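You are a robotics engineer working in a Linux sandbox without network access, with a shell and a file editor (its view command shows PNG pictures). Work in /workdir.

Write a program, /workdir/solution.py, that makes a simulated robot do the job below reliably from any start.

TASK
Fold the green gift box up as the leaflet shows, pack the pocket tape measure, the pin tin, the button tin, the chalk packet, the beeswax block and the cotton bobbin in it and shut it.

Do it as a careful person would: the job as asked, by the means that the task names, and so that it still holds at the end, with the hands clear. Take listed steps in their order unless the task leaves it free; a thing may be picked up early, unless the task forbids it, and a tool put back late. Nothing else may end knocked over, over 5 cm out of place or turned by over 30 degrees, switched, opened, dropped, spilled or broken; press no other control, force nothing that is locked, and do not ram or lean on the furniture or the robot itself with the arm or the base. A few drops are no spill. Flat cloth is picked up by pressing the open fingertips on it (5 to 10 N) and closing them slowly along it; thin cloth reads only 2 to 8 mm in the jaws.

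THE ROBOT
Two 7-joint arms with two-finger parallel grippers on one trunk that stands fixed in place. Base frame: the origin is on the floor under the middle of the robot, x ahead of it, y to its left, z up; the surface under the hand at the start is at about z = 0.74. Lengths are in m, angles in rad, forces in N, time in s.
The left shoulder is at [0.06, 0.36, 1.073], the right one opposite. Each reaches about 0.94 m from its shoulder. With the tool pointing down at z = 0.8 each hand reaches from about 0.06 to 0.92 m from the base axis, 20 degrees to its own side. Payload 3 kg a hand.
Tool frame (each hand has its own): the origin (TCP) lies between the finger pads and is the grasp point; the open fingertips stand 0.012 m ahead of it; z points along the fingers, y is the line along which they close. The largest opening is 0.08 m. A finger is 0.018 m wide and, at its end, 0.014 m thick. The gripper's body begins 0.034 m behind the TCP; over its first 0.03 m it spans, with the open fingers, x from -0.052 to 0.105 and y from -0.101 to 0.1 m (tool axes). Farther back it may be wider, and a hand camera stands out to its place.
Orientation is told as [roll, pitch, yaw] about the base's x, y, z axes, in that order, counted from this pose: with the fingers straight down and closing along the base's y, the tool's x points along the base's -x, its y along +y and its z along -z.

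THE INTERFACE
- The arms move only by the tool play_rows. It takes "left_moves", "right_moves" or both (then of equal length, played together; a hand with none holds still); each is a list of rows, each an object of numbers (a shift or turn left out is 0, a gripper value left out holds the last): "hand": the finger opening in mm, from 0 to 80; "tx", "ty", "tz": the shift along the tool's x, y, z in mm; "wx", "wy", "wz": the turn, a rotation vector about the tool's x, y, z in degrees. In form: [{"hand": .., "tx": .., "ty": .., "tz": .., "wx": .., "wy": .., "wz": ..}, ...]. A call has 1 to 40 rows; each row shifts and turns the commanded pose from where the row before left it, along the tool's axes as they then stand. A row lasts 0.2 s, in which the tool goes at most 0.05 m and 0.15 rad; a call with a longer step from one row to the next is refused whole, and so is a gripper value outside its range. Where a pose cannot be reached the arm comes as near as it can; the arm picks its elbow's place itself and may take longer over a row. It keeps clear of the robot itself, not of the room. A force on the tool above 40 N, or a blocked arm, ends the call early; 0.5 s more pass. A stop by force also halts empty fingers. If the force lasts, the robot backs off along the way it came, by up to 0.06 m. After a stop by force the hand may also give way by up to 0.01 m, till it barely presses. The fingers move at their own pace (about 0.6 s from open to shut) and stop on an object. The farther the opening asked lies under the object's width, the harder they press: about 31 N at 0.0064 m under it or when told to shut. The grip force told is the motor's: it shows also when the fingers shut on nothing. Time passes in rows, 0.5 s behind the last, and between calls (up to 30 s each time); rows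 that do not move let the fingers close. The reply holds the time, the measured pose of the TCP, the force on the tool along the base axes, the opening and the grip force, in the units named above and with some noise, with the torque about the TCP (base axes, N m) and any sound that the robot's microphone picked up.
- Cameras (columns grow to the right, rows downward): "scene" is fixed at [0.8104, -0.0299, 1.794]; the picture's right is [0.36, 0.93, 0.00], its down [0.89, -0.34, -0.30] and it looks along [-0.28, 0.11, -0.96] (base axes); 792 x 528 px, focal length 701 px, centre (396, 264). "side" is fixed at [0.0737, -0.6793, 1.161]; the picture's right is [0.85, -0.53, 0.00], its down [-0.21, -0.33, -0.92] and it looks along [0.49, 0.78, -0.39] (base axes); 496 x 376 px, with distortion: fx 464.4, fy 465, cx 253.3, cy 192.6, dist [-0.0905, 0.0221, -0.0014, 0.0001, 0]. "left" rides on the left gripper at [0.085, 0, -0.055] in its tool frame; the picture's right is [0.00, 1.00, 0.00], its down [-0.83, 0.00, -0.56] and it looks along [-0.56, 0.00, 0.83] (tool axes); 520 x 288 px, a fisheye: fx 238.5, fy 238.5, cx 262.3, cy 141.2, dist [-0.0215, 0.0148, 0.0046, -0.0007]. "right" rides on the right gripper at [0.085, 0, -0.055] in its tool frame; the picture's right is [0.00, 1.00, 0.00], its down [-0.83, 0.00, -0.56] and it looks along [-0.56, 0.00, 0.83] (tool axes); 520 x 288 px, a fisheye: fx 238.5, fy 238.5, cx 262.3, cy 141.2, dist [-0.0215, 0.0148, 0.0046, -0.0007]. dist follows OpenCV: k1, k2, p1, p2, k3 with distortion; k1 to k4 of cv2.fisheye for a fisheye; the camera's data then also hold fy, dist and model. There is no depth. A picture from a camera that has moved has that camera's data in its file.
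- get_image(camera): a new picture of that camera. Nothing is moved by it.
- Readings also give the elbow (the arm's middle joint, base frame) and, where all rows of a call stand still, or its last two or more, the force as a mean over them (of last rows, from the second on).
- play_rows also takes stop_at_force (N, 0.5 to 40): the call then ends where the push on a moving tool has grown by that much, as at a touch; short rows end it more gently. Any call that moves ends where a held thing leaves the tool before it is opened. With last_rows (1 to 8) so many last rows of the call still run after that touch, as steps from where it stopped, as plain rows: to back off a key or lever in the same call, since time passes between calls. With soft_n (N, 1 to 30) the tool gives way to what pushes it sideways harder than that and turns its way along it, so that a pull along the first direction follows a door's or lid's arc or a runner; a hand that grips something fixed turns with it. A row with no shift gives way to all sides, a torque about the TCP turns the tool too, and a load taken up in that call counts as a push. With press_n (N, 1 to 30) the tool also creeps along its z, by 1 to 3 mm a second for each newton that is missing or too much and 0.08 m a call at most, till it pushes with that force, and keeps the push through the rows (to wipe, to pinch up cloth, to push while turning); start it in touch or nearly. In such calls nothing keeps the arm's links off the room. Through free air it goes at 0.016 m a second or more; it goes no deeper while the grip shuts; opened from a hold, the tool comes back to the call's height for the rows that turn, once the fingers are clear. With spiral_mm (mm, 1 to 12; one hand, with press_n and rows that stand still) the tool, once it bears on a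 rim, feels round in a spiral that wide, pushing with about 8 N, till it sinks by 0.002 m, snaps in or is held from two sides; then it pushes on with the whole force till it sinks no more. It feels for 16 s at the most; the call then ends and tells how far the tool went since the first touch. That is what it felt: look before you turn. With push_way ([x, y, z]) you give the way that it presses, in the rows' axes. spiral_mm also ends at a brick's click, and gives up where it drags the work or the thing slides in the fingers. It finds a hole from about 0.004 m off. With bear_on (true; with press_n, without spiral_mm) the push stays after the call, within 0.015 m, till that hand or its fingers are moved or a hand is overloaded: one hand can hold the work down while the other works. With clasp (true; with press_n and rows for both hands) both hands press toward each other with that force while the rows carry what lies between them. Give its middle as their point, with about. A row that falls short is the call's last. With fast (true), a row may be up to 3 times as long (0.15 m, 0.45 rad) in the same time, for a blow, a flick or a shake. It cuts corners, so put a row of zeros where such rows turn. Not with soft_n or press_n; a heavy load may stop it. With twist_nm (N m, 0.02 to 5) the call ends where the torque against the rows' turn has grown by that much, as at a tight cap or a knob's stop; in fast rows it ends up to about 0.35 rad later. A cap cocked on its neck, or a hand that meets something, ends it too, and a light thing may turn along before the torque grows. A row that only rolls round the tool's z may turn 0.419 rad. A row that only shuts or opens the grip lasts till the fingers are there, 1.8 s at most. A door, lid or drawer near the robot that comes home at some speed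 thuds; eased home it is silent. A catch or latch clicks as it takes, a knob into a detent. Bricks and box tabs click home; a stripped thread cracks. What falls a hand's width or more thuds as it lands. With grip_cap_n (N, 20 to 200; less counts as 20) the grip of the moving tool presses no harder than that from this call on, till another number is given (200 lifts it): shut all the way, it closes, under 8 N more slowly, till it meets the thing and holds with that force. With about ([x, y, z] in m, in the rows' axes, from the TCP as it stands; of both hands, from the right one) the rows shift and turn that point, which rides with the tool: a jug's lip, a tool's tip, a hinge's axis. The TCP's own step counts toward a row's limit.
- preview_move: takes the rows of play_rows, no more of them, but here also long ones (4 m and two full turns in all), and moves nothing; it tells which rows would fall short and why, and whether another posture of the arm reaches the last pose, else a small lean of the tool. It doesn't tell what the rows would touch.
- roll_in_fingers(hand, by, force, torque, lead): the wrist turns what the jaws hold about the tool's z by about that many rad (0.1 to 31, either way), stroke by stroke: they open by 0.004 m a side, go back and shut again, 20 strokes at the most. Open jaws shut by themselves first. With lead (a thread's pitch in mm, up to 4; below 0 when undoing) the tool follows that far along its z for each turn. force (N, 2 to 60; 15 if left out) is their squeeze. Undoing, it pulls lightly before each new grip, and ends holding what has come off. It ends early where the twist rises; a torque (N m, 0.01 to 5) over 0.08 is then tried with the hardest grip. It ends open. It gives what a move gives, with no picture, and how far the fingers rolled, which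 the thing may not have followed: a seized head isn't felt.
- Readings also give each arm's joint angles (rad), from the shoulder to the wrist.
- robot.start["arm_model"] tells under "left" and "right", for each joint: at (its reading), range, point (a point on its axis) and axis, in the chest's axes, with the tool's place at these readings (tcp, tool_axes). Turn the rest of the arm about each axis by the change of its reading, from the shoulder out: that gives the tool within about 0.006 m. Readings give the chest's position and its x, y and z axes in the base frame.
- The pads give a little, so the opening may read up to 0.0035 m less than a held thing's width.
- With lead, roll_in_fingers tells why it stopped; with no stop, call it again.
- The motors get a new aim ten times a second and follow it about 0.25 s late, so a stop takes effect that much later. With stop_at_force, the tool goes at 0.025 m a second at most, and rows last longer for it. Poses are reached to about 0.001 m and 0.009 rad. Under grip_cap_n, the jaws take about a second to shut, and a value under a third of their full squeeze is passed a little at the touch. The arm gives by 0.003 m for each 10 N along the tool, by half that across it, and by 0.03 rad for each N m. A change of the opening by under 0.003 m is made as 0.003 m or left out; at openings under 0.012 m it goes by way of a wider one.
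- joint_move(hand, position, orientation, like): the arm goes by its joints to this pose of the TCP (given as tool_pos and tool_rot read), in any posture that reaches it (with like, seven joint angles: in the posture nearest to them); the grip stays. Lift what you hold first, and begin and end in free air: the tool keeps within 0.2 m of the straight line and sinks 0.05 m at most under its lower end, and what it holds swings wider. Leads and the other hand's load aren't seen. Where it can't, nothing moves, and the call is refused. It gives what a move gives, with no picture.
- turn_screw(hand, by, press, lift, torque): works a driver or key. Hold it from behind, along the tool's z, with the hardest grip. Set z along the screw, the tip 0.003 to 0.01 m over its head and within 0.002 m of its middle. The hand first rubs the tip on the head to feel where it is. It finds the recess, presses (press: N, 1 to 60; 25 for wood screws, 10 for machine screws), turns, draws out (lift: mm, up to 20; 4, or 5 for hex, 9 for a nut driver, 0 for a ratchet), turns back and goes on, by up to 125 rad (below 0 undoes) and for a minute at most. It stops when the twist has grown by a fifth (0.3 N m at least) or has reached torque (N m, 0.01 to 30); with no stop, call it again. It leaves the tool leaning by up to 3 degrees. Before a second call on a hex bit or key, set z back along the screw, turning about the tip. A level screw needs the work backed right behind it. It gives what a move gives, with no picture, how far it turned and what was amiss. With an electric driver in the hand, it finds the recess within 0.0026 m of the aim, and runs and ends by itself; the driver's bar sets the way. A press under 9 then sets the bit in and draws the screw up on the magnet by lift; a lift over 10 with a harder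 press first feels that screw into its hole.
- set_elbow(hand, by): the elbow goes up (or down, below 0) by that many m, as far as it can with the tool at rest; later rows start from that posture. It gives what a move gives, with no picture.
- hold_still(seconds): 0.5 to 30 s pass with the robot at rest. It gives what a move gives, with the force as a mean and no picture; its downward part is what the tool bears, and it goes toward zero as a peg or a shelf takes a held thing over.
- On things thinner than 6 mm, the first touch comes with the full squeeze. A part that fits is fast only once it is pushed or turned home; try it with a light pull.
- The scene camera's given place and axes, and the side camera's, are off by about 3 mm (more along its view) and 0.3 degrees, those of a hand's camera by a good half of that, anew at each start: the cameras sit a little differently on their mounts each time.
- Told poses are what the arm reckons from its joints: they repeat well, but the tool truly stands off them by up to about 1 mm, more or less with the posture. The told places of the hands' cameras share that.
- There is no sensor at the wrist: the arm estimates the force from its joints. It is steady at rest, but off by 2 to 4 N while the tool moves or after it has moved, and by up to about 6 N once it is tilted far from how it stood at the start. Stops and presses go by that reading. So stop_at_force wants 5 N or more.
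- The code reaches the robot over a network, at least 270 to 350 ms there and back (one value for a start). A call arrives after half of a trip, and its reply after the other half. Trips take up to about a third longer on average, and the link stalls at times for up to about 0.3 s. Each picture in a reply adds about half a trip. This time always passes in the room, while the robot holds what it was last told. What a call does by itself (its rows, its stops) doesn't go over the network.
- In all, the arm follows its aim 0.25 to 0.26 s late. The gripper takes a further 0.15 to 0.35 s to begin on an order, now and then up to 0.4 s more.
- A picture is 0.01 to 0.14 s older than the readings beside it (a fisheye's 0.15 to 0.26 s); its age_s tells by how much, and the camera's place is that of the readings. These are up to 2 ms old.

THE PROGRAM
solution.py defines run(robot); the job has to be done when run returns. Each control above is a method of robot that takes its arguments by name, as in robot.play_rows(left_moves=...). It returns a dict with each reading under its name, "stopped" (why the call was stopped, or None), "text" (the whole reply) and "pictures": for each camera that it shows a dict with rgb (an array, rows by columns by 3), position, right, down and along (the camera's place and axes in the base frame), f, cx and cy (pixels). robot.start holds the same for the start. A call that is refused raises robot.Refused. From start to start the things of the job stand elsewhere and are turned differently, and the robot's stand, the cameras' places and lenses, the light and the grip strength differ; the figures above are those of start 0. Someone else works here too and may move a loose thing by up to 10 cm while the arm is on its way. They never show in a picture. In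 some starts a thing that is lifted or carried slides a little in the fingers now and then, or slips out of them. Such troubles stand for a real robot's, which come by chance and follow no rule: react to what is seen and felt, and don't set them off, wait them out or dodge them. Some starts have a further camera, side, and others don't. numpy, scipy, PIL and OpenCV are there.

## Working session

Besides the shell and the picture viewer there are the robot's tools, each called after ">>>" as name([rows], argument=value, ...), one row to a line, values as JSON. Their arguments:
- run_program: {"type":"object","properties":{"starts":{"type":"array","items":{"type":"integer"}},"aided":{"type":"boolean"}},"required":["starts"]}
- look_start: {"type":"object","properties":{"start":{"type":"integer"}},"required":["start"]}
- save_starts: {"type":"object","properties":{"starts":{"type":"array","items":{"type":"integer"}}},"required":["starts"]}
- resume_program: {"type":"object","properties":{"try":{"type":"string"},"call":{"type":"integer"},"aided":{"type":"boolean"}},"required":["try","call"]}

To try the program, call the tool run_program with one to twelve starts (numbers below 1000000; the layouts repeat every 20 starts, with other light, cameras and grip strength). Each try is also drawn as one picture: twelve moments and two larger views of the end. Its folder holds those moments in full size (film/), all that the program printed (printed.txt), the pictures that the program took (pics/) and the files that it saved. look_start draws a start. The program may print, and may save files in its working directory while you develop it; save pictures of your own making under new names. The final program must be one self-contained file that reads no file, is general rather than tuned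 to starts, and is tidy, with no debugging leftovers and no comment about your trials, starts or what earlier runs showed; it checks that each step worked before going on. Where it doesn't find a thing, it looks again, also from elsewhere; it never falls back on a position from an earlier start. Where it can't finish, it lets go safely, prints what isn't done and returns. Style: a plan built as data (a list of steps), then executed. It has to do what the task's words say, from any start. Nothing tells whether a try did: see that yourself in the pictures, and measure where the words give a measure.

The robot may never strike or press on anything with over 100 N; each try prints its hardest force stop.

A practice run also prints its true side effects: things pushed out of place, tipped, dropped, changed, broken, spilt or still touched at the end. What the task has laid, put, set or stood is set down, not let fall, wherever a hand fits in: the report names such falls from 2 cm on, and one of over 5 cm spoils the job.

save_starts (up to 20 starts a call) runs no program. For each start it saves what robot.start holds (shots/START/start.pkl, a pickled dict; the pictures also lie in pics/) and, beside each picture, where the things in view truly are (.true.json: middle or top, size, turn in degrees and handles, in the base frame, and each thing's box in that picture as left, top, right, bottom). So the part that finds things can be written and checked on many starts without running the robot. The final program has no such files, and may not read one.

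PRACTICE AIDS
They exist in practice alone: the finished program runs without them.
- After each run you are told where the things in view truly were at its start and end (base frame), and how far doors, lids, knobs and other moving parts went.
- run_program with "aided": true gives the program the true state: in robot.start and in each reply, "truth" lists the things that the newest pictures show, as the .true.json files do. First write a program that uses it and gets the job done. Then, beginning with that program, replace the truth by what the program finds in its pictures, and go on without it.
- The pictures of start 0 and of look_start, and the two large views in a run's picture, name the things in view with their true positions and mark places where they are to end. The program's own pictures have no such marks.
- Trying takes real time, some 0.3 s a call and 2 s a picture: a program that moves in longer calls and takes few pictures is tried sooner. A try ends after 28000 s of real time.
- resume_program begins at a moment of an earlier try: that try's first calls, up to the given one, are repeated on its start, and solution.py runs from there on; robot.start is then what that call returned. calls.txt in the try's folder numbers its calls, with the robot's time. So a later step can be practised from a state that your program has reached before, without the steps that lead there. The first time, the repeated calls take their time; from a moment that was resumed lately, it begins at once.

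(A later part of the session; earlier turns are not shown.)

```bash
cd /workdir; cat src/p3_view.py src/p4_things.py; cat dev/aid.py; cat lg.py mk.py
```

```text
# ---------------------------------------------------------------- pictures

class View:
    """One picture and its camera. mount corrects the camera's told place (mm) and axes (degrees)."""

    def __init__(self, picture, mount=np.zeros(6)):
        self.picture = picture
        rgb = cv2.GaussianBlur(np.asarray(picture['rgb'], np.float32), (0, 0), 0.7)
        grey = (np.ptp(rgb, axis=2) < 0.25 * rgb.max(2)) & (rgb.max(2) > 60)
        table = np.median(rgb[grey], 0) if grey.sum() > 1000 else np.float32(128)
        red, green, blue = np.moveaxis(rgb * 128 / table, 2, 0)
        self.hsv = cv2.cvtColor(rgb / table, cv2.COLOR_RGB2HSV)
        self.green = green - (red + blue) / 2
        self.is_card = np.clip(((green - np.maximum(red, blue)) / (green + 8) - 0.08) / 0.12, 0, 1)
        self.free = 1 - cv2.dilate((rgb.max(2) < 6).astype(np.uint8), np.ones((5, 5)))
        self.remount(mount)

    def remount(self, mount):
        told = np.array([self.picture[k] for k in ('right', 'down', 'along')], float)
        self.eye = 1000 * np.asarray(self.picture['position']) + mount[:3] @ told
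        self.axes = turn(mount[3:], 1) @ told

    def project(self, points):
        p = self.picture
        x, y, z = np.moveaxis((np.asarray(points, float) - self.eye) @ self.axes.T, -1, 0)
        if p.get('model') == 'fisheye':
            r = np.hypot(x, y) + 1e-9
            angle = np.minimum(np.arctan2(r, z), 1.5)
            scale = angle * np.polyval([*p['dist'][::-1], 1], angle ** 2) / r
            u, v = x * scale, y * scale
        else:
            u, v = x / np.maximum(z, 1), y / np.maximum(z, 1)
            if 'dist' in p:
                k1, k2, p1, p2, k3 = p['dist']
                r2 = np.minimum(u * u + v * v, 1.5)
                scale = np.polyval([k3, k2, k1, 1], r2)
                u, v = (u * scale + 2 * p1 * u * v + p2 * (r2 + 2 * u * u),
                        v * scale + p1 * (r2 + 2 * v * v) + 2 * p2 * u * v)
        return np.stack([p['f'] * u + p['cx'], p.get('fy', p['f']) * v + p['cy']], -1)

    @staticmethod
    def sample(image, pixels, outside=0):
        return map_coordinates(image, [pixels[..., 1], pixels[..., 0]], float, order=1, cval=outside)

    def shows(self, pixels):
        return self.sample(self.free, pixels) > 0.99

    def hide(self, corners):
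        """Marks what lies behind the convex body with these corners as not seen."""
        corners = np.asarray(corners)
        steps = np.linspace(0, 1, 7)[:, None, None, None]
        points = (corners[:, None] * steps + corners * (1 - steps)).reshape(-1, 3)
        points = points[(points - self.eye) @ self.axes[2] > 5]
        if len(points) > 2:
            hull = cv2.convexHull(np.clip(self.project(points), -3000, 3000).astype(np.int32))
            cv2.fillConvexPoly(self.free, hull, 0)

    def coloured(self, hue, spread, saturation):
        return (abs(wrap(self.hsv[..., 0] - hue)) < spread) & (self.hsv[..., 1] > saturation)

    def marks(self, mask, points):
        """Which of the points show in the picture within the mask."""
        return self.sample(np.float32(mask) * self.free, self.project(points)) > 0.5


def level_grid(x0, x1, y0, y1, z, step):
    xs, ys = np.meshgrid(np.arange(x0, x1, step), np.arange(y0, y1, step), indexing='ij')
    return np.stack([xs, ys, np.full(xs.shape, z)], -1).astype(float)


# ---------------------------------------------------------------- finding the box

def rim_pixels(view, box, names, points, ways):
    """Pixels of rim points, and the unit normals that lead out of their panels in the picture."""
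    pixels = view.project(box.place(names, points))
    along = view.project(box.place(names, points + np.cross(EZ, ways))) - pixels
    out = view.project(box.place(names, points + ways)) - pixels
    normals = along[:, ::-1] * (1, -1) / (np.linalg.norm(along, axis=1, keepdims=True) + 1e-9)
    return pixels, normals * np.sign((normals * out).sum(1))[:, None]


def silhouette(view, box):
    """The rim points at which the card ends against what lies behind the box."""
    names, points, ways = box.rim(view.eye)
    pixels, normals = rim_pixels(view, box, names, points, ways)
    rays = box.place(names, points) - view.eye
    across = np.cross(box.place(names, points + np.cross(EZ, ways)) - view.eye - rays, rays)
    across *= (np.linalg.norm(rays, axis=1) / view.picture['f'] / np.linalg.norm(across, axis=1))[:, None]
    across *= np.sign(((view.project(view.eye + rays + across) - pixels) * normals).sum(1))[:, None]
    keep = view.shows(pixels - 3 * normals) & view.shows(pixels + 3 * normals)
    keep &= box.first_hit(view.eye, rays - 0.3 * across) > 0.97
    keep &= np.isfinite(box.first_hit(view.eye, rays - 3 * across))
    for gap in (3, 6):
        keep &= np.isinf(box.first_hit(view.eye, rays + gap * across))
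    return names[keep], points[keep], ways[keep]


def find_edges(view, pixels, normals, reach):
    """How far along each normal the green ends, in pixels; nan where it doesn't within reach."""
    steps = np.arange(-reach - 3, reach + 3.01, 0.25)
    lines = pixels[:, None] + steps[:, None] * normals[:, None]
    green, card = view.sample(view.green, lines), view.sample(view.is_card, lines)
    middle = slice(12, -12)
    fall = (green[:, 8:-16] - green[:, 16:-8]) * (card[:, :-24] > 0.6) * (card[:, 24:] < 0.4)
    best = fall.argmax(1)
    near = np.clip(best[:, None] + np.arange(-6, 7), 0, fall.shape[1] - 1)
    weight = np.maximum(np.take_along_axis(fall, near, 1) - 0.5 * fall.max(1, keepdims=True), 0) + 1e-9
    offsets = (steps[middle][near] * weight).sum(1) / weight.sum(1)
    return np.where((fall.max(1) > 4) & (abs(offsets) < reach - 0.3), offsets, np.nan)


def fit_box(views, box, creases=(), mounts=None, reaches=(9, 6, 4, 3, 3)):
    """Fits the box's place, the named creases and, given mounts, one camera's mount to the views' edges.

    Returns the box and the share of its silhouette that was found where it should be.
    """
    guess = np.array([box.x, box.y, box.yaw, *(box.fold.get(c, 0) for c in creases),
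                      *(() if mounts is None else mounts)], float)
    spread = np.array([15, 15, 5] + [12] * len(creases) + ([] if mounts is None else [1.5, 1.5, 2.5, 0.2, 0.2, 0.2]))
    prior = guess.copy()

    def state(values):
        for view in views if mounts is not None else ():
            view.remount(values[-6:])
        return replace(box, x=values[0], y=values[1], yaw=values[2]).folded(dict(zip(creases, values[3:])))

    share = 0
    for reach in reaches:
        now, matches, expected = state(guess), [], 0
        for view in views:
            names, points, ways = silhouette(view, now)
            expected += len(names)
            pixels, normals = rim_pixels(view, now, names, points, ways)
            offsets = find_edges(view, pixels, normals, reach)
            ok = np.isfinite(offsets)
            matches.append((view, names[ok], points[ok], (pixels + offsets[:, None] * normals)[ok], normals[ok]))

        def misses(values):
            trial = state(values)
            return np.concatenate([((view.project(trial.place(names, points)) - edges) * normals).sum(1)
                                   for view, names, points, edges, normals in matches])

        miss = misses(guess)
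        if len(miss) < 15:
            return box, 0
        slope = np.column_stack([(misses(guess + 0.01 * unit) - miss) / 0.01 for unit in np.eye(len(guess))])
        step = np.zeros(len(guess))
        for scale in (reach, reach / 2, reach / 3, reach / 4):
            weight = 0.15 / (1 + ((miss + slope @ step) / scale) ** 2) ** 2
            step = np.linalg.solve(slope.T @ (weight[:, None] * slope) + np.diag(spread ** -2.0),
                                   (prior - guess) / spread ** 2 - slope.T @ (weight * miss))
        guess += step
        share = (abs(miss + slope @ step) < 2).sum() / max(expected, 40)
    if mounts is not None:
        mounts[:] = guess[-6:]
    return state(guess), share


def search_box(view, box, span, turn_span):
    """The place within span and turn_span of the box at which its shape fits the picture best."""
    names, points, ways = box.rim(view.eye, step=14)
    inner = box.place(names, points - 7 * ways)
    outer = box.place(names, points + 14 * ways)
    outer = outer[np.isinf(box.first_hit(view.eye, outer - view.eye))]
    evidence = np.where(view.free > 0, view.is_card - 0.5, 0)
    local = box.to_box(np.vstack([inner, outer]))
    weight = np.r_[np.full(len(inner), 1 / len(inner)), np.full(len(outer), -1 / len(outer))]
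    for step, turn_step in ((max(span / 10, 4), 4), (3, 1.5)):
        shifts = level_grid(-span, span + 1, -span, span + 1, 0, step).reshape(-1, 1, 3)
        found = []
        for yaw in box.yaw + sweep(-turn_span, turn_span, turn_step):
            pixels = view.project(replace(box, yaw=yaw).to_base(local) + shifts)
            scores = view.sample(evidence, pixels) @ weight
            found.append((scores.max(), *shifts[scores.argmax(), 0, :2], yaw))
        score, dx, dy, yaw = max(found)
        box, span, turn_span = replace(box, x=box.x + dx, y=box.y + dy, yaw=yaw), step, turn_step
    return box, score


def find_blank(view):
    """The flat blank, from the largest green patch on the table; None if there is none."""
    step = 4
    grid = level_grid(150, 1000, -600, 800, TABLE + CARD, step)
    green = np.uint8(view.marks(view.is_card, grid))
    count, labels, stats, _ = cv2.connectedComponentsWithStats(cv2.morphologyEx(green, cv2.MORPH_OPEN, np.ones((5, 5))))
    if count < 2 or stats[1:, cv2.CC_STAT_AREA].max() * step ** 2 < 30000:
        return None
    points = grid[labels == 1 + stats[1:, cv2.CC_STAT_AREA].argmax()][:, :2]
    long_way = np.linalg.eigh(np.cov(points.T))[1][:, 1]
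    found = []
    for way in (long_way, -long_way):
        x, y = points.mean(0) - 60 * way
        found.append(search_box(view, Box(x, y, np.degrees(np.arctan2(-way[0], way[1]))), 70, 20))
    return max(found, key=lambda pair: pair[1])[0]


def measure_crease(view, box, name):
    """The angle at which the panel's free edges show best."""
    panel, angles = PANELS[name], np.arange(-2, 125, 2)
    moving, scores = [name], []
    for other, child in PANELS.items():
        moving += [other] * (child.parent in moving)
    for angle in angles:
        trial = box.folded({name: angle})
        names, points, ways = trial.rim(view.eye, moving, 4)
        free = (points[:, :2] - panel.hinge) @ panel.out > 12
        rays = trial.place(names, points - ways) - view.eye
        pixels, normals = rim_pixels(view, trial, names, points, ways)
        seen = free & (trial.first_hit(view.eye, rays) > 0.96) & view.shows(pixels)
        inside, outside = (view.sample(view.is_card, pixels + gap * normals) for gap in (-2.5, 1.2))
        scores.append(((inside - outside) * seen).sum() / max(seen.sum(), 0.5 * free.sum()))
    return angles[np.argmax(scores)]




# ---------------------------------------------------------------- finding the things, the table's edge and the leaflet

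@dataclass
class Thing:
    name: str
    size: tuple         # length, width and height; a round thing is as long as wide
    colour: tuple       # hue, its spread and the least saturation; None for white
    goal: tuple         # its place in the box
    grip: float         # the hand's heading in the box as it sets the thing down
    nudge: float = 0    # the last stretch toward a side wall, which is pushed: the open hand doesn't fit there
    rim: float = 0      # the width of a rim of another colour

    @property
    def round(self):
        return self.size[0] == self.size[1]

    @property
    def radius(self):
        return self.size[0] / 2 if self.round else np.hypot(*self.size[:2]) / 2


THINGS = [
    Thing('pocket tape measure', (50, 50, 18), None, (-53, -31), 90, -18),
    Thing('pin tin', (56, 38, 17), (226, 15, 0.42), (-59, 35), 90, -18),
    Thing('button tin', (45, 45, 18), (-1, 11, 0.5), (55, -33), 90, 18),
    Thing('chalk packet', (52, 40, 16), (319, 24, 0.2), (58, 36), 90, 18),
    Thing('beeswax block', (44, 30, 18), (44, 10, 0.66), (-1, 40), 90),
    Thing('cotton bobbin', (36, 36, 19), (264, 16, 0.4), (2, -22), 0, rim=4),
]


@dataclass
class Sighting:
    middle: np.ndarray
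    yaw: float          # of the long side
    misfit: float       # how far its size is from the thing's


def find_thing(view, thing, near=(600, -100), span=480, floor=TABLE):
    """The thing, lying flat at that height within span of a place; None if it doesn't show whole."""
    length, width, height = np.subtract(thing.size, (2 * thing.rim, 2 * thing.rim, 0))
    step = 1.5 if span > 200 else 0.75
    grid = level_grid(near[0] - span, near[0] + span, near[1] - span, near[1] + span, floor + height, step)
    pixels = view.project(grid)
    if thing.colour:
        mask = view.coloured(*thing.colour)
    else:
        around = cv2.medianBlur(np.uint8(np.clip(80 * view.hsv[..., 2], 0, 255)), 151) / 80
        mask = (view.hsv[..., 1] < 0.25) & (view.hsv[..., 2] > 1.3 * np.maximum(around, 0.7))
    patches = np.uint8(view.sample(np.float32(mask), pixels) > 0.5)
    patches = cv2.morphologyEx(cv2.morphologyEx(patches, cv2.MORPH_CLOSE, np.ones((3, 3))), cv2.MORPH_OPEN, np.ones((3, 3)))
    hidden = cv2.dilate(np.uint8(~view.shows(pixels)), np.ones((3, 3)), borderType=cv2.BORDER_CONSTANT, borderValue=1)
    found = []
    for contour in cv2.findContours(patches, cv2.RETR_EXTERNAL, cv2.CHAIN_APPROX_NONE)[0]:
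        columns, rows = contour[:, 0].T
        if cv2.contourArea(contour) * step ** 2 < 0.4 * length * width or hidden[rows, columns].any():
            continue
        # The patch holds the thing's top and its sides. Its footprint is where the patch, cast on the height of
        # the top, overlaps the patch cast on the height of the lowest coloured part.
        top = cv2.convexHull(np.float32(grid[rows, columns, :2]))
        depth = height if thing.colour and not thing.rim else height / 2
        foot = np.float32(top + (top - view.eye[:2]) * depth / (view.eye[2] - floor - height))
        area, footprint = cv2.intersectConvexConvex(top, foot)
        if area < 0.4 * length * width:
            continue
        middle, sides, yaw = cv2.minAreaRect(footprint)
        sides = np.add(sides, step)
        filled = area / np.prod(sides) / (0.75 if thing.round else 0.88)
        misfit = np.hypot(max(sides) / length - 1, min(sides) / width - 1) + abs(filled - 1)
        found.append(Sighting(np.array(middle), wrap(yaw + 90 * (sides[1] > sides[0]), 180), misfit))
    best = min(found, key=lambda sighting: sighting.misfit, default=None)
    return best if best and best.misfit < 0.5 else None


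def find_table_edge(views, box):
    """Points of the table's near edge, where its wooden rim begins."""
    grid = level_grid(120, box.x, -250, 600, TABLE, 3)
    points = []
    for view in views:
        wood = cv2.erode(np.uint8(view.marks(view.coloured(27, 9, 0.3), grid)), np.ones((3, 5)))
        columns = np.flatnonzero(wood.any(0))
        points += list(grid[len(grid) - 1 - wood[::-1].argmax(0)[columns], columns, :2] - (10, 0))
    return np.array(points).reshape(-1, 2)


def find_leaflet(views, box):
    """Points round the leaflet as cast on the table: round its green drawings and the dark lines near them."""
    grid = level_grid(box.x, 1100, -300, 800, TABLE, 4)
    drawings, lines = [], []
    for view in views:
        dark = cv2.morphologyEx(view.hsv[..., 2], cv2.MORPH_BLACKHAT, np.ones((5, 5))) > 0.1
        dark &= cv2.dilate(np.uint8(view.hsv[..., 1] > 0.35), np.ones((11, 11))) == 0
        green = cv2.erode(np.uint8(view.marks(view.is_card, grid)), np.ones((3, 3))) > 0
        for found, points in ((drawings, grid[green]), (lines, grid[view.marks(dark, grid)])):
            for shift in (-15 * EX, 0 * EX, 15 * EY, -15 * EY):
                points = points[np.isinf(box.first_hit(view.eye, points + shift - view.eye))]
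            found += list(points[:, :2])
    if not drawings:
        return np.zeros((0, 2))
    hull = cv2.convexHull(np.float32(drawings))
    near = [point for point in lines if cv2.pointPolygonTest(hull, tuple(point), True) > -65]
    corners = cv2.convexHull(np.float32(drawings + near))[:, 0]
    return np.linspace(corners, np.roll(corners, 1, 0), 20).reshape(-1, 2)


# ---- development only
import pickle, re
SHORT = {'near side': 'left side', 'far side': 'right side', 'near front ear': 'left front ear', 'far front ear': 'right front ear',
         'near back ear': 'left back ear', 'far back ear': 'right back ear', 'front wall': 'front wall', 'wall top': 'wall top',
         'inner wall': 'inner wall', 'back wall': 'back wall', 'lid': 'lid', 'near wing': 'left lid wing', 'far wing': 'right lid wing', 'flap': 'lid flap'}
AB = {'near side': 'ns', 'far side': 'fs', 'near front ear': 'nfe', 'far front ear': 'ffe', 'near back ear': 'nbe', 'far back ear': 'fbe',
      'front wall': 'F', 'wall top': 'T', 'inner wall': 'I', 'back wall': 'B', 'lid': 'L', 'near wing': 'nw', 'far wing': 'fw', 'flap': 'fl'}
LOG, LINES, TRACE, JOB = [], [], [], []
def say(*a):
    LINES.append(' '.join(map(str, a))); open('log.txt', 'w').write('\n'.join(LINES) + '\n')
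def true_box(truth):
    t = {x['name']: x for x in truth or ()}; b = t.get('green gift box')
    if not b: return None
    box = Box(b['centre'][0] * 1000, b['centre'][1] * 1000, b['yaw'], {k: t['green gift box ' + v]['now'] for k, v in SHORT.items() if 'green gift box ' + v in t})
    if 'lid' in box.fold and 'back wall' not in box.fold:
        p = box.to_box(np.array(t['green gift box lid']['pivot']) * 1000); box.fold['back wall'] = float(np.degrees(np.arctan2(p[2] - 1.5, p[1] - 81.7)))
    return box
class Spy:
    def __init__(s, r): s.r = r; s.start = r.start; s.Refused = getattr(r, 'Refused', RuntimeError); s.truth = r.start.get('truth'); s.n = 0
    def __getattr__(s, k):
        def call(**kw):
            s.n += 1; o = getattr(s.r, k)(**kw); s.truth = o.get('truth')
            m = [l[:200] for l in o['text'].split('\n') if l and not re.match(r'(time|left_|right_|right joints|left joints|chest|stops so far|hardest press|stopped in)', l) and k != 'get_image']
            if o.get('stopped') or m: say('  !', s.n, re.sub(r'\(the readings.*','',(o.get('stopped') or ''))[:150], *m)
            if k != 'get_image':
                t = true_box(s.truth) if s.truth else None
                TRACE.append(f"{s.n} t{o['time']:.0f} " + (f'{t.x:.0f},{t.y:.0f} ' + ' '.join(f'{AB[n]}{a:.0f}' for n, a in t.fold.items() if abs(a) > 3) if t else '') + ' ' + ' '.join(
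                    f"{h[0].upper()}[{','.join(f'{v:.0f}' for v in JOB[0].box.to_box(np.array(o[h + '_tool_pos']) * 1000))}]F{','.join(f'{v:.0f}' for v in JOB[0].box.axes.T @ o[h + '_force'])}w{1000 * o[h + '_grip_width']:.0f}e{np.linalg.norm(np.array(o[h + '_tool_pos']) * 1000 - JOB[0].arms.aim[h].pos):.0f}" for h in OTHER if JOB[0].box) + ' J' + '/'.join(','.join(f'{v:.2f}' for v in o[h + '_joint angles']) for h in OTHER))
            return o
        return call
_view, _look = Job.view, Job.look
def view(job, cam):
    v = _view(job, cam)
    LOG.append(dict(n=job.robot.n, cam=cam, picture={**v.picture, 'rgb': cv2.imencode('.png', np.asarray(v.picture['rgb']))[1]}, free=np.packbits(v.free), mount=job.mounts.get(cam),
                    prior=job.box and (job.box.x, job.box.y, job.box.yaw, dict(job.box.fold)), truth=job.robot.truth, changed=None))
    return v
def diff(box, t):
    d = t.to_box((box.x, box.y, TABLE))
    return f'd{d[0]:.1f},{d[1]:.1f},{box.yaw - t.yaw:.1f} ' + ' '.join(f"{AB[k]}{box.fold.get(k, 0):.0f}/{a:.0f}" for k, a in t.fold.items() if abs(a) > 3 or abs(box.fold.get(k, 0)) > 3)
def look(job, hand, *changed):
    ok = True
    try: v = _look(job, hand, *changed)
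    except Trouble:
        ok = False; v = None
        if not USE_TRUTH: say('  look', job.robot.n, 'FAILED', changed); LOG[-1]['changed'] = changed; raise
    LOG[-1]['changed'] = changed; t = true_box(job.robot.truth)
    if t:
        say('  look', job.robot.n, hand[0], [AB[c] for c in changed], '' if ok else 'FAILED', diff(job.box, t))
        if USE_TRUTH:
            near = ok and np.hypot(t.x - job.box.x, t.y - job.box.y) < 3
            job.box = (job.box if near else replace(job.box, x=t.x, y=t.y, yaw=t.yaw)).folded({k: a for k, a in t.fold.items() if abs(a) > 3 or k in job.box.fold})
    else: say('  look', job.robot.n, hand[0], f'{job.box.x:.0f},{job.box.y:.0f},{job.box.yaw:.1f}', *[f'{AB[k]}{a:.0f}' for k, a in job.box.fold.items()])
    return v
Job.view, Job.look = view, look
def dump(): pickle.dump(LOG, open('views.pkl', 'wb')); open('trace.txt', 'w').write('\n'.join(TRACE) + '\n')
STATES = {}
_carry = carry_out
def plain(job):
    P = lambda p: (p.pos, p.rot)
    return dict(n=job.robot.n, box=job.box and (job.box.x, job.box.y, job.box.yaw, dict(job.box.fold)), mounts=dict(job.mounts), edge=job.edge, leaflet=job.leaflet,
                places={k: (s.middle, s.yaw, s.misfit) for k, s in job.places.items() if s}, aim={h: P(p) for h, p in job.arms.aim.items()},
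                holding=job.holding and tuple(job.holding.__dict__.values()))
def carry_out(job, step, tries=3):
    k = PLAN.index(step); STATES[k] = plain(job); pickle.dump(STATES, open('states.pkl', 'wb'))
    say(k, step.what, 'call', job.robot.n, f"t{job.arms.reading['time']:.0f}", job.box and f'{job.box.x:.0f},{job.box.y:.0f},{job.box.yaw:.0f}')
    return _carry(job, step, tries)
_print = print
def print(*a): say('  PRINT', *a); _print(*[str(x)[:110] for x in a])
_find = find_thing
def find_thing(view, thing, near=(600, -100), span=480, floor=TABLE):
    s = _find(view, thing, near, span, floor)
    if span < 200:
        t = next((x for x in LOG[-1]['truth'] or () if x['name'] == thing.name), None)
        say('  thing', thing.name, 'none' if not s else f"{s.middle.round()} m{s.misfit:.2f}", t and (np.round(np.array(t['centre']) * 1000), t['tilt'], s and round(wrap(s.yaw - t['yaw'], 180))))
    return s
def run(robot):
    job = Job(Spy(robot)); first = 0; JOB.append(job)
    if RESUME:
        import base64
        first, st = pickle.loads(base64.b64decode(RESUME)); job.robot.n = st['n']; job.box = Box(*st['box']); job.mounts = st['mounts']; job.edge = st['edge']; job.leaflet = st['leaflet']
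        job.places = {k: Sighting(*v) for k, v in st['places'].items()}; job.arms.aim = {h: Pose(*p) for h, p in st['aim'].items()}; job.holding = st['holding'] and Hold(*st['holding'])
    try:
        for k, step in list(enumerate(PLAN))[first:STOP]:
            try: carry_out(job, step)
            except (Trouble, job.robot.Refused): print('Not done from', k, step.what); break
        else: print('done')
    finally: dump()
#!/usr/bin/env python
"""lg.py RUN [from step [to step]] : short log"""
import sys,glob,re
for d in sorted(glob.glob(f'/workdir/runs/{sys.argv[1]}*')):
    print('==',d[14:]); on=len(sys.argv)<3; o=''
    for l in open(d+'/log.txt'):
        l=l.rstrip()
        if l[0].isdigit():
            on=len(sys.argv)<3 or (int(l.split()[0])>=int(sys.argv[2]) and (len(sys.argv)<4 or int(l.split()[0])<=int(sys.argv[3])))
        if not on: continue
        l=re.sub(r'(force )?stops so far.*','',l); l=re.sub(r'hardest press.*','',l)
        if re.fullmatch(r'\s*! \d+\s*',l): continue
        l=re.sub(r'hand out of reach, approached as far as the arm can','OOR',l); l=re.sub(r'\(the readings.*','',l); l=re.sub(r'\bnp\.float64|array','',l)
        if l.startswith('  look'):
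            w=l.split(); keep=[x for x in w[3:] if not re.match(r'[a-zA-Z]+(-?\d+)/(-?\d+)$',x) or abs(eval(re.sub('[a-zA-Z]','',x).replace('/','-')))>3 or repr(re.match('[a-zA-Z]+',x)[0]) in l]
            o+=' |'+w[1]+w[2]+' '+' '.join(x for x in keep if x[0] not in "['"); continue
        o+='\n'+l[:190]
    print(o[1:])
#!/usr/bin/env python
"""mk.py final | mk.py [T] [stop=N] [RUN STEP]"""
import sys,glob,pickle,base64,py_compile
a=sys.argv[1:]; s=''.join(open(f).read() for f in sorted(glob.glob('/workdir/src/p*.py')))
if a!=['final']:
    stop=next((int(x[5:]) for x in a if x.startswith('stop=')),None); r=[x for x in a if x!='T' and not x.startswith('stop=')]; res=None
    if r:
        d=sorted(glob.glob(f'/workdir/runs/{r[0]}*'))[-1]; st=pickle.load(open(d+'/states.pkl','rb'))[int(r[1])]; res=base64.b64encode(pickle.dumps((int(r[1]),st))); print(d,'call',st['n'])
    s+=open('/workdir/dev/aid.py').read()+f"USE_TRUTH={'T' in a}\nSTOP={stop}\nRESUME={res!r}\n"
open('/workdir/solution.py','w').write(s); py_compile.compile('/workdir/solution.py',doraise=True)
```

```bash
cd /workdir; ./lg.py 084 9 13 | grep -v PRINT | cut -c1-260
```

```text
== 084_start200
9 slide the near wing within reach call 144 t378 499,230,-2 |149l d0.6,-1.7,0.4 T88/81 I92/98 |157l d0.7,-1.3,0.3
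10 turn the near back ear in call 157 t408 494,197,-3 |160r d0.9,0.3,0.2 |167l d0.4,-2.2,0.2 |173l d0.8,-1.7,0.2 nbe82/83
11 turn the far back ear in call 173 t449 494,197,-3 |179l d0.8,-2.6,-0.0 fbe82/83
12 crease the near wing call 179 t471 495,197,-3
  ! 183  right OOR: row 7 (row 7: the arm is stretched; short by 0.026 m and 0.052 rad) |184r d1.7,-1.0,0.1 |191l d0.8,-1.2,-0.1 |200l d0.6,-1.4,0.1 nw15/14 |207l d-0.2,-1.6,0.1 nw98/97
13 slide the far wing within reach call 207 t549 497,200,-4
== 084_start201
9 slide the near wing within reach call 144 t371 508,192,5
10 turn the near back ear in call 146 t374 508,192,5 |149r d-0.5,-1.0,0.2 T88/81 I92/98 |156l d-0.8,-1.7,0.1 |162l d-0.6,-1.8,0.1 nbe84/85
11 turn the far back ear in call 162 t416 510,188,5 |168l d-0.0,-1.3,0.4
12 crease the near wing call 168 t438 515,192,2
  ! 172  right OOR: row 7 (row 7: the arm is stretched; short by 0.027 m and 0.052 rad) |173r d0.0,-2.7,0.4 fbe76/84 |181l d-0.4,-0.7,0.2
  ! 184 stopped in row 6 (left hand): the force on the tool passed its limit at 40 N
  ! 185 stopped in row 1 (left hand): the force on the tool passed its limit at 40 N
  ! 191  right OOR: row 4 (row 4: the arm is stretched; short by 0.025 m and 0.087 rad) |192r d0.0,-2.9,-0.0 |201l d-0.8,-1.3,-0.3
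  ! 204 stopped in row 8 (left hand): the arm was blocked (forearm on the other arm); the commanded pose is now the measured one the left forearm leant on something, up to 23 N
  ! 205 stopped in row 2 (left hand): the arm was blocked (hand on something outside); the commanded pose is now the measured one
  ! 206 stopped in row 2 (left hand): the arm was blocked (arm near the other arm); the commanded pose is now the measured one
  ! 207 stopped in row 3 (left hand): the arm was blocked (arm near the other arm); the commanded pose is now the measured one
  ! 212  right OOR: row 4 (row 4: the arm is stretched; short by 0.026 m and 0.087 rad) |213r d0.3,-2.8,-0.1
  ! 216  right OOR: row 2 (row 2: the arm is stretched; short by 0.003 m and 0.0 rad) |222l d-0.2,-1.0,-0.2
  ! 225  the left forearm leant on something, up to 28 N
  ! 226  the left forearm leant on something, up to 28 N |231l d-0.2,-1.5,0.4 |240l d0.0,-1.6,0.0 nw89/90
13 slide the far wing within reach call 240 t594 519,194,1 |245l d-0.2,-1.6,0.5 |253l d-1.0,-0.8,0.1
== 084_start202
9 slide the near wing within reach call 145 t373 502,142,1
10 turn the near back ear in call 147 t376 502,142,1 |150r d0.8,-0.4,-0.3 T88/82 I92/97 |156l d0.4,-0.9,-0.5 |162l d0.8,-1.0,-0.4 nbe80/84
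11 turn the far back ear in call 162 t416 503,140,1 |168l d0.8,-1.4,-0.3 fbe78/83
12 crease the near wing call 168 t438 507,142,-1 |173r d2.1,-0.4,-0.1 |180l d0.5,-1.4,-0.4
  ! 183 stopped in row 5 (left hand): the force on the tool passed its limit at 40 N
  ! 201 stopped in row 8 (left hand): the force on the tool passed its limit at 40 N
  ! 218 stopped in row 3 (right hand): the force on the tool passed its limit at 40 N  the left forearm leant on something, up to 22 N
  ! 219  the left forearm leant on something, up to 20 N
  ! 220 stopped in row 1 (left hand): the arm was blocked (forearm on the other arm); the commanded pose is now the measured one the left forearm leant on something, up to 14 N
  ! 221 stopped in row 1 (left hand): the arm was blocked (forearm on the other arm); the commanded pose is now the measured one the left forearm leant on something, up to 6 N
  ! 222 stopped in row 1 (left hand): the arm was blocked (forearm on the other arm); the commanded pose is now the measured one the left forearm leant on something, up to 6 N
  ! 223 stopped in row 1 (left hand): the arm was blocked (arm near the other arm); the commanded pose is now the measured one
  ! 224 stopped in row 1 (left hand): the arm was blocked (arm near the other arm); the commanded pose is now the measured one
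== 084_start203
9 slide the near wing within reach call 152 t391 529,164,3
10 turn the near back ear in call 154 t394 529,164,3 |157r d-0.3,-0.5,0.2 T88/80 I92/99 |164l d0.4,-0.8,0.4 |170l d0.1,-0.9,0.4 nbe82/83
11 turn the far back ear in call 170 t435 530,162,3 |176l d-0.4,-0.8,0.3
12 crease the near wing call 176 t458 531,162,3
  ! 180  right OOR: row 7 (row 7: the arm is stretched; short by 0.011 m and 0.017 rad) |181r d0.9,-2.1,0.4 |190l d0.4,0.1,0.3 |199l d0.0,-0.0,0.4 nw10/12 |208l d0.1,-0.4,-0.3 nw95/92
13 slide the far wing within reach call 208 t542 531,164,2
== 084_start205
9 slide the near wing within reach call 109 t295 541,162,-8
10 turn the near back ear in call 111 t298 541,162,-8 |114r d1.3,-1.6,-0.4 T88/80 I92/99 |120l d0.1,-2.2,-0.5 |126l d0.8,-1.9,-0.4 nbe82/84
11 turn the far back ear in call 126 t338 540,160,-7 |132l d0.7,-1.8,-0.3 fbe78/84
12 crease the near wing call 132 t360 543,162,-9
  ! 136  right OOR: row 7 (row 7: the arm is stretched; short by 0.031 m and 0.07 rad) |137r d1.7,-3.3,-0.4
  ! 140  right OOR: row 1 (row 1: the arm is stretched; short by 0.004 m and 0.0 rad)
  ! 143  right OOR: row 1 (row 1: the arm is stretched; short by 0.003 m and 0.0 rad) |146l d-0.4,-1.8,-0.5 |155l d0.2,-1.3,-0.3 nw90/89
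13 slide the far wing within reach call 155 t416 544,163,-10 |160l d0.3,-1.4,0.3 |168l d0.4,-1.4,0.2
== 084_start206
9 slide the near wing within reach call 165 t419 436,148,12 |170l d0.2,-1.4,0.5 T88/82 I92/97 |177l d0.0,-1.0,-0.3 F85/90 |180l d1.0,-0.8,-0.1 |187l d0.5,-1.1,0.2 nfe85/90 |190l d0.8,-0.9,0.3 |197l d1.2,-1.5,0.6 nfe85/90 |200l d1.2,-1.3,0.6 |208l d1.1,-1.3,0.2
10 turn the near back ear in call 208 t523 493,179,4 |211r d-0.4,-2.0,0.0 |218l d0.1,-1.2,-0.0 |224l d0.8,-1.0,0.1 nbe82/84
11 turn the far back ear in call 224 t563 493,179,4 |230l d-0.1,-1.3,-0.3
12 crease the near wing call 230 t585 495,181,3
  ! 234  right OOR: row 7 (row 7: the arm is stretched; short by 0.011 m and 0.017 rad) |235r d0.2,-3.2,-0.3 fbe80/84 |242l d0.4,-0.7,-0.4
  ! 245 stopped in row 10 (left hand): the force on the tool passed its limit at 40 N
  ! 252  right OOR: row 4 (row 4: the arm is stretched; short by 0.009 m and 0.035 rad) |253r d0.6,-2.8,0.5 |260l d0.1,-0.3,0.4 |269l d-0.7,-0.8,-0.4 nw91/91
13 slide the far wing within reach call 269 t673 501,182,-0 |274l d0.2,-1.8,0.2 |282l d0.6,-1.4,0.5 F85/90 |285l d0.7,-1.6,0.6 |294l d-0.3,-1.6,-0.3 F84/90
== 084_start207
9 slide the near wing within reach call 145 t369 526,113,9
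10 turn the near back ear in call 147 t372 526,113,9 |150r d1.2,-0.4,-0.4 T88/81 I92/98 |156l d0.5,-1.6,-0.2 |162l d0.8,-0.9,-0.2 nbe82/84
11 turn the far back ear in call 162 t412 526,110,10 |168l d0.9,-1.5,0.4 fbe80/83
12 crease the near wing call 168 t434 527,111,9 |173r d1.2,-1.0,0.1 |180l d-0.2,-1.4,0.2
  ! 183 stopped in row 6 (left hand): the arm was blocked (arm near the other arm); the commanded pose is now the measured one the left forearm leant on something, up to 7 N
  ! 184 stopped in row 2 (left hand): the arm was blocked (forearm on the other arm); the commanded pose is now the measured one the left forearm leant on something, up to 7 N
  ! 185 stopped in row 2 (left hand): the arm was blocked (arm near the other arm); the commanded pose is now the measured one
  ! 186 stopped in row 2 (left hand): the arm was blocked (forearm on the other arm); the commanded pose is now the measured one
  ! 187 stopped in row 1 (left hand): the arm was blocked (forearm on the other arm); the commanded pose is now the measured one
  ! 189  left OOR: row 1 (row 1: joint 4 at its end (1 is at the shoulder); short by 0.004 m and 0.0 rad) |192r d0.9,-1.3,0.1 |199l d-0.1,-1.4,0.1 nw3/0 |208l d0.4,-1.4,-0.5 nw89/90
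13 slide the far wing within reach call 208 t519 529,113,9
== 084_start209
9 slide the near wing within reach call 145 t389 506,212,-1 |150l d0.4,-1.1,-0.3 T88/80 I92/99 |159l d-0.2,-0.8,-0.2
10 turn the near back ear in call 159 t422 498,194,-1 |162r d-0.9,-0.1,-0.2 |168l d-0.2,-1.1,-0.2 |174l d-0.7,-1.1,-0.2 nbe21/84
11 turn the far back ear in call 174 t460 497,194,-1 |180l d-2.6,-0.9,-0.7 fbe22/84
12 crease the near wing call 180 t482 496,194,-2
  ! 184  right OOR: row 7 (row 7: the arm is stretched; short by 0.024 m and 0.052 rad) |185r d-1.4,-0.9,-0.4 |192l d-0.6,-1.0,-0.4 |201l d-1.7,-0.5,-0.0 nw7/6 |210l d-1.0,-0.7,-0.4 nw88/88
13 slide the far wing within reach call 210 t568 499,197,-2
== 084_start210

== 084_start213

== 084_start216
9 slide the near wing within reach call 142 t374 440,217,7 |147l d-0.3,-0.4,-0.5 T88/81 I92/98 |154l d0.3,-0.4,-0.3 F86/90 |157l d-0.5,-0.2,-0.5 |164l d0.6,-0.6,0.5
10 turn the near back ear in call 164 t428 484,196,0 |167r d0.6,-0.3,0.1 |173l d-0.2,-1.2,0.3
  ! 178  left OOR: row 3 (row 3: joint 5, 6 at its end (1 is at the shoulder); short by 0.021 m and 0.0 rad) |179l d1.1,-1.6,0.7 nbe1/84
11 turn the far back ear in call 179 t464 484,196,1
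  ! 180  left OOR: row 2 (row 2: joint 5, 6 at its end (1 is at the shoulder); short by 0.023 m and 0.052 rad)
  ! 181  left OOR: row 2 (row 2: joint 5, 6 at its end (1 is at the shoulder); short by 0.005 m and 0.0 rad)
  ! 182  left OOR: row 1 (row 1: joint 5, 6 at its end (1 is at the shoulder); short by 0.026 m and 0.0 rad)
  ! 185  left OOR: row 1 (row 1: joint 5, 6 at its end (1 is at the shoulder); short by 0.023 m and 0.0 rad) |187r d0.5,-0.8,0.1
  ! 192  left OOR: row 1 (row 1: joint 5, 6 at its end (1 is at the shoulder); short by 0.005 m and 0.017 rad) |193l d0.8,-1.3,0.7
  ! 194  left OOR: row 2 (row 2: joint 5, 6 at its end (1 is at the shoulder); short by 0.03 m and 0.07 rad)
  ! 196  left OOR: row 1 (row 1: joint 5, 6 at its end (1 is at the shoulder); short by 0.01 m and 0.0 rad)
  ! 199  left OOR: row 1 (row 1: joint 5, 6 at its end (1 is at the shoulder); short by 0.009 m and 0.0 rad) |201r d1.3,-0.1,0.2
  ! 206  left OOR: row 3 (row 3: joint 5, 6 at its end (1 is at the shoulder); short by 0.005 m and 0.122 rad) |207l d1.3,-1.3,0.7
  ! 208  left OOR: row 2 (row 2: joint 5, 6 at its end (1 is at the shoulder); short by 0.029 m and 0.07 rad)
== 084_start217
9 slide the near wing within reach call 103 t272 470,271,-8 |108l d-0.5,0.2,0.1 T88/81 I92/98 |115l d-0.2,-0.7,0.5
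10 turn the near back ear in call 115 t301 460,215,-13 |118r d-0.3,-0.2,0.4 |125l d-0.6,-0.4,0.4 |131l d0.5,-0.2,0.7 nbe80/84
11 turn the far back ear in call 131 t340 460,216,-12 |137l d-0.1,-0.1,0.4
12 crease the near wing call 137 t362 460,216,-13
  ! 141  right OOR: row 7 (row 7: the arm is stretched; short by 0.029 m and 0.07 rad) |142r d1.1,-0.4,0.6 |149l d-0.1,0.2,0.3 |158l d-0.8,0.3,-0.5 nw90/90
13 slide the far wing within reach call 158 t414 461,217,-13
```

```bash
cd /workdir; ls runs/084_start202 runs/084_start202/film; for s in 202 201 207 206 200; do echo == $s; grep -n "^12 \|^13 " runs/084_start$s/log.txt; done; sed -n '1,400p' runs/084_start202/trace.txt | awk '$1>=168 && $1<=186' | sed -E 's/ns[0-9]+ fs[0-9]+ nfe[0-9]+ ffe[0-9]+//; s/F9[0-9] T[0-9]+ I[0-9]+//' | cut -c1-260
```

```text
runs/084_start202:
calls.txt
film
film.png
log.txt
pics
printed.txt
solution.py
states.pkl
trace.txt
views.pkl

runs/084_start202/film:
00_0s.png
01_28s.png
02_58s.png
03_85s.png
04_111s.png
05_145s.png
06_171s.png
07_215s.png
08_277s.png
09_353s.png
10_438s.png
11_541s.png
== 202
38:12 crease the near wing call 168 t438 507,142,-1
== 201
37:12 crease the near wing call 168 t438 515,192,2
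60:13 slide the far wing within reach call 240 t594 519,194,1
== 207
37:12 crease the near wing call 168 t434 527,111,9
50:13 slide the far wing within reach call 208 t519 529,113,9
== 206
49:12 crease the near wing call 230 t585 495,181,3
59:13 slide the far wing within reach call 269 t673 501,182,-0
== 200
39:12 crease the near wing call 179 t471 495,197,-3
45:13 slide the far wing within reach call 207 t549 497,200,-4
169 t441 506,143  nbe84  L[-10,169,189]F-0,-3,1w0e1 R[-1,-78,80]F1,-2,-2w80e1 J-1.57,0.68,1.66,2.51,-0.89,0.93,-0.82/-0.22,0.86,0.85,2.14,-0.66,0.19,-0.59
170 t442 506,143  nbe84  L[-10,169,189]F-0,-3,1w0e1 R[-1,-78,171]F1,-2,-1w80e1 J-1.57,0.68,1.66,2.51,-0.89,0.93,-0.82/-0.41,0.74,1.09,2.19,-0.55,0.34,-0.61
171 t445 506,143  nbe84  L[-0,421,199]F-1,-2,-1w0e1 R[-2,-78,171]F1,-3,-1w80e1 J-1.89,0.83,1.54,2.31,-0.99,1.08,-1.34/-0.41,0.74,1.09,2.19,-0.55,0.34,-0.61
172 t448 506,143 fs89 nbe84 fbe83 L[0,420,199]F-0,-2,-1w0e1 R[-0,152,200]F1,0,-1w0e0 J-1.89,0.83,1.54,2.31,-0.99,1.08,-1.34/0.68,1.13,0.69,0.76,-0.63,1.39,-0.40
174 t451 506,143 fs89 nbe84 fbe83 L[1,419,199]F-0,-2,-1w0e1 R[0,157,20]F1,-1,-1w80e1 J-1.89,0.83,1.54,2.31,-0.99,1.08,-1.34/0.50,1.29,0.69,1.13,-0.70,0.68,-0.36
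175 t452 506,143 fs89 nbe84 fbe83 L[1,419,199]F-0,-2,-1w0e1 R[1,157,17]F-3,-6,11w80e7 J-1.89,0.83,1.54,2.31,-0.98,1.08,-1.34/0.51,1.30,0.69,1.13,-0.70,0.68,-0.37
176 t454 506,143 fs89 nbe84 fbe83 L[0,419,199]F-0,-2,-1w0e1 R[1,157,17]F-4,-7,18w80e12 J-1.89,0.83,1.54,2.31,-0.98,1.08,-1.34/0.51,1.30,0.69,1.13,-0.70,0.68,-0.37
177 t455 506,143 fs89 nbe84 fbe83 L[0,419,200]F-0,-2,-1w0e0 R[1,157,17]F-5,-9,23w80e15 J-1.89,0.83,1.54,2.31,-0.98,1.08,-1.34/0.51,1.30,0.69,1.13,-0.70,0.68,-0.37
178 t456 506,143 fs89 nbe84 fbe83 L[0,419,200]F-0,-2,-1w0e0 R[1,157,17]F-6,-10,25w80e16 J-1.89,0.83,1.54,2.31,-0.98,1.08,-1.34/0.51,1.30,0.69,1.12,-0.70,0.68,-0.37
179 t459 506,144 fs89 nbe84 fbe83 L[0,331,189]F-1,-2,1w0e1 R[1,157,17]F-6,-10,25w80e16 J-1.81,0.79,1.58,2.41,-0.99,1.03,-1.16/0.51,1.30,0.69,1.12,-0.70,0.68,-0.37
181 t463 506,144 fs89 nbe84 fbe83 L[-151,255,85]F2,-1,1w0e2 R[1,158,17]F-6,-10,25w80e16 J-2.01,0.55,1.41,2.92,-0.73,0.43,-1.46/0.51,1.30,0.69,1.12,-0.70,0.68,-0.37
182 t466 506,144 fs89 nbe84 fbe83 L[-148,251,16]F-0,-3,-1w0e2 R[2,158,17]F-6,-9,25w80e16 J-0.75,0.35,0.32,2.78,-1.36,0.11,-0.69/0.51,1.31,0.69,1.12,-0.70,0.68,-0.37
183 t467 507,144 fs89 nbe84 fbe83 L[-147,251,12]F-1,-2,2w10e11 R[2,158,18]F-0,-1,3w80e17 J-0.74,0.37,0.30,2.77,-1.40,0.11,-0.65/0.51,1.30,0.69,1.13,-0.70,0.68,-0.37
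184 t471 510,141 ns89 nbe84 fbe83 L[-148,251,12]F-2,-0,-0w28e1 R[2,157,17]F1,-3,4w80e0 J-0.73,0.37,0.30,2.77,-1.40,0.11,-0.65/0.51,1.30,0.69,1.13,-0.69,0.68,-0.37
185 t472 510,141 ns89 nbe84 fbe83 L[-147,251,12]F-0,-2,-0w28e1 R[2,158,28]F2,-3,1w80e1 J-0.74,0.37,0.30,2.77,-1.40,0.11,-0.65/0.50,1.28,0.69,1.14,-0.69,0.69,-0.37
186 t474 510,141 ns89 nbe84 fbe83 T83 L[-147,250,13]F-0,-1,-0w28e1 R[4,58,199]F1,-2,-2w80e1 J-0.73,0.37,0.31,2.77,-1.40,0.11,-0.65/0.11,0.79,0.89,1.69,-0.57,0.72,-0.38
```

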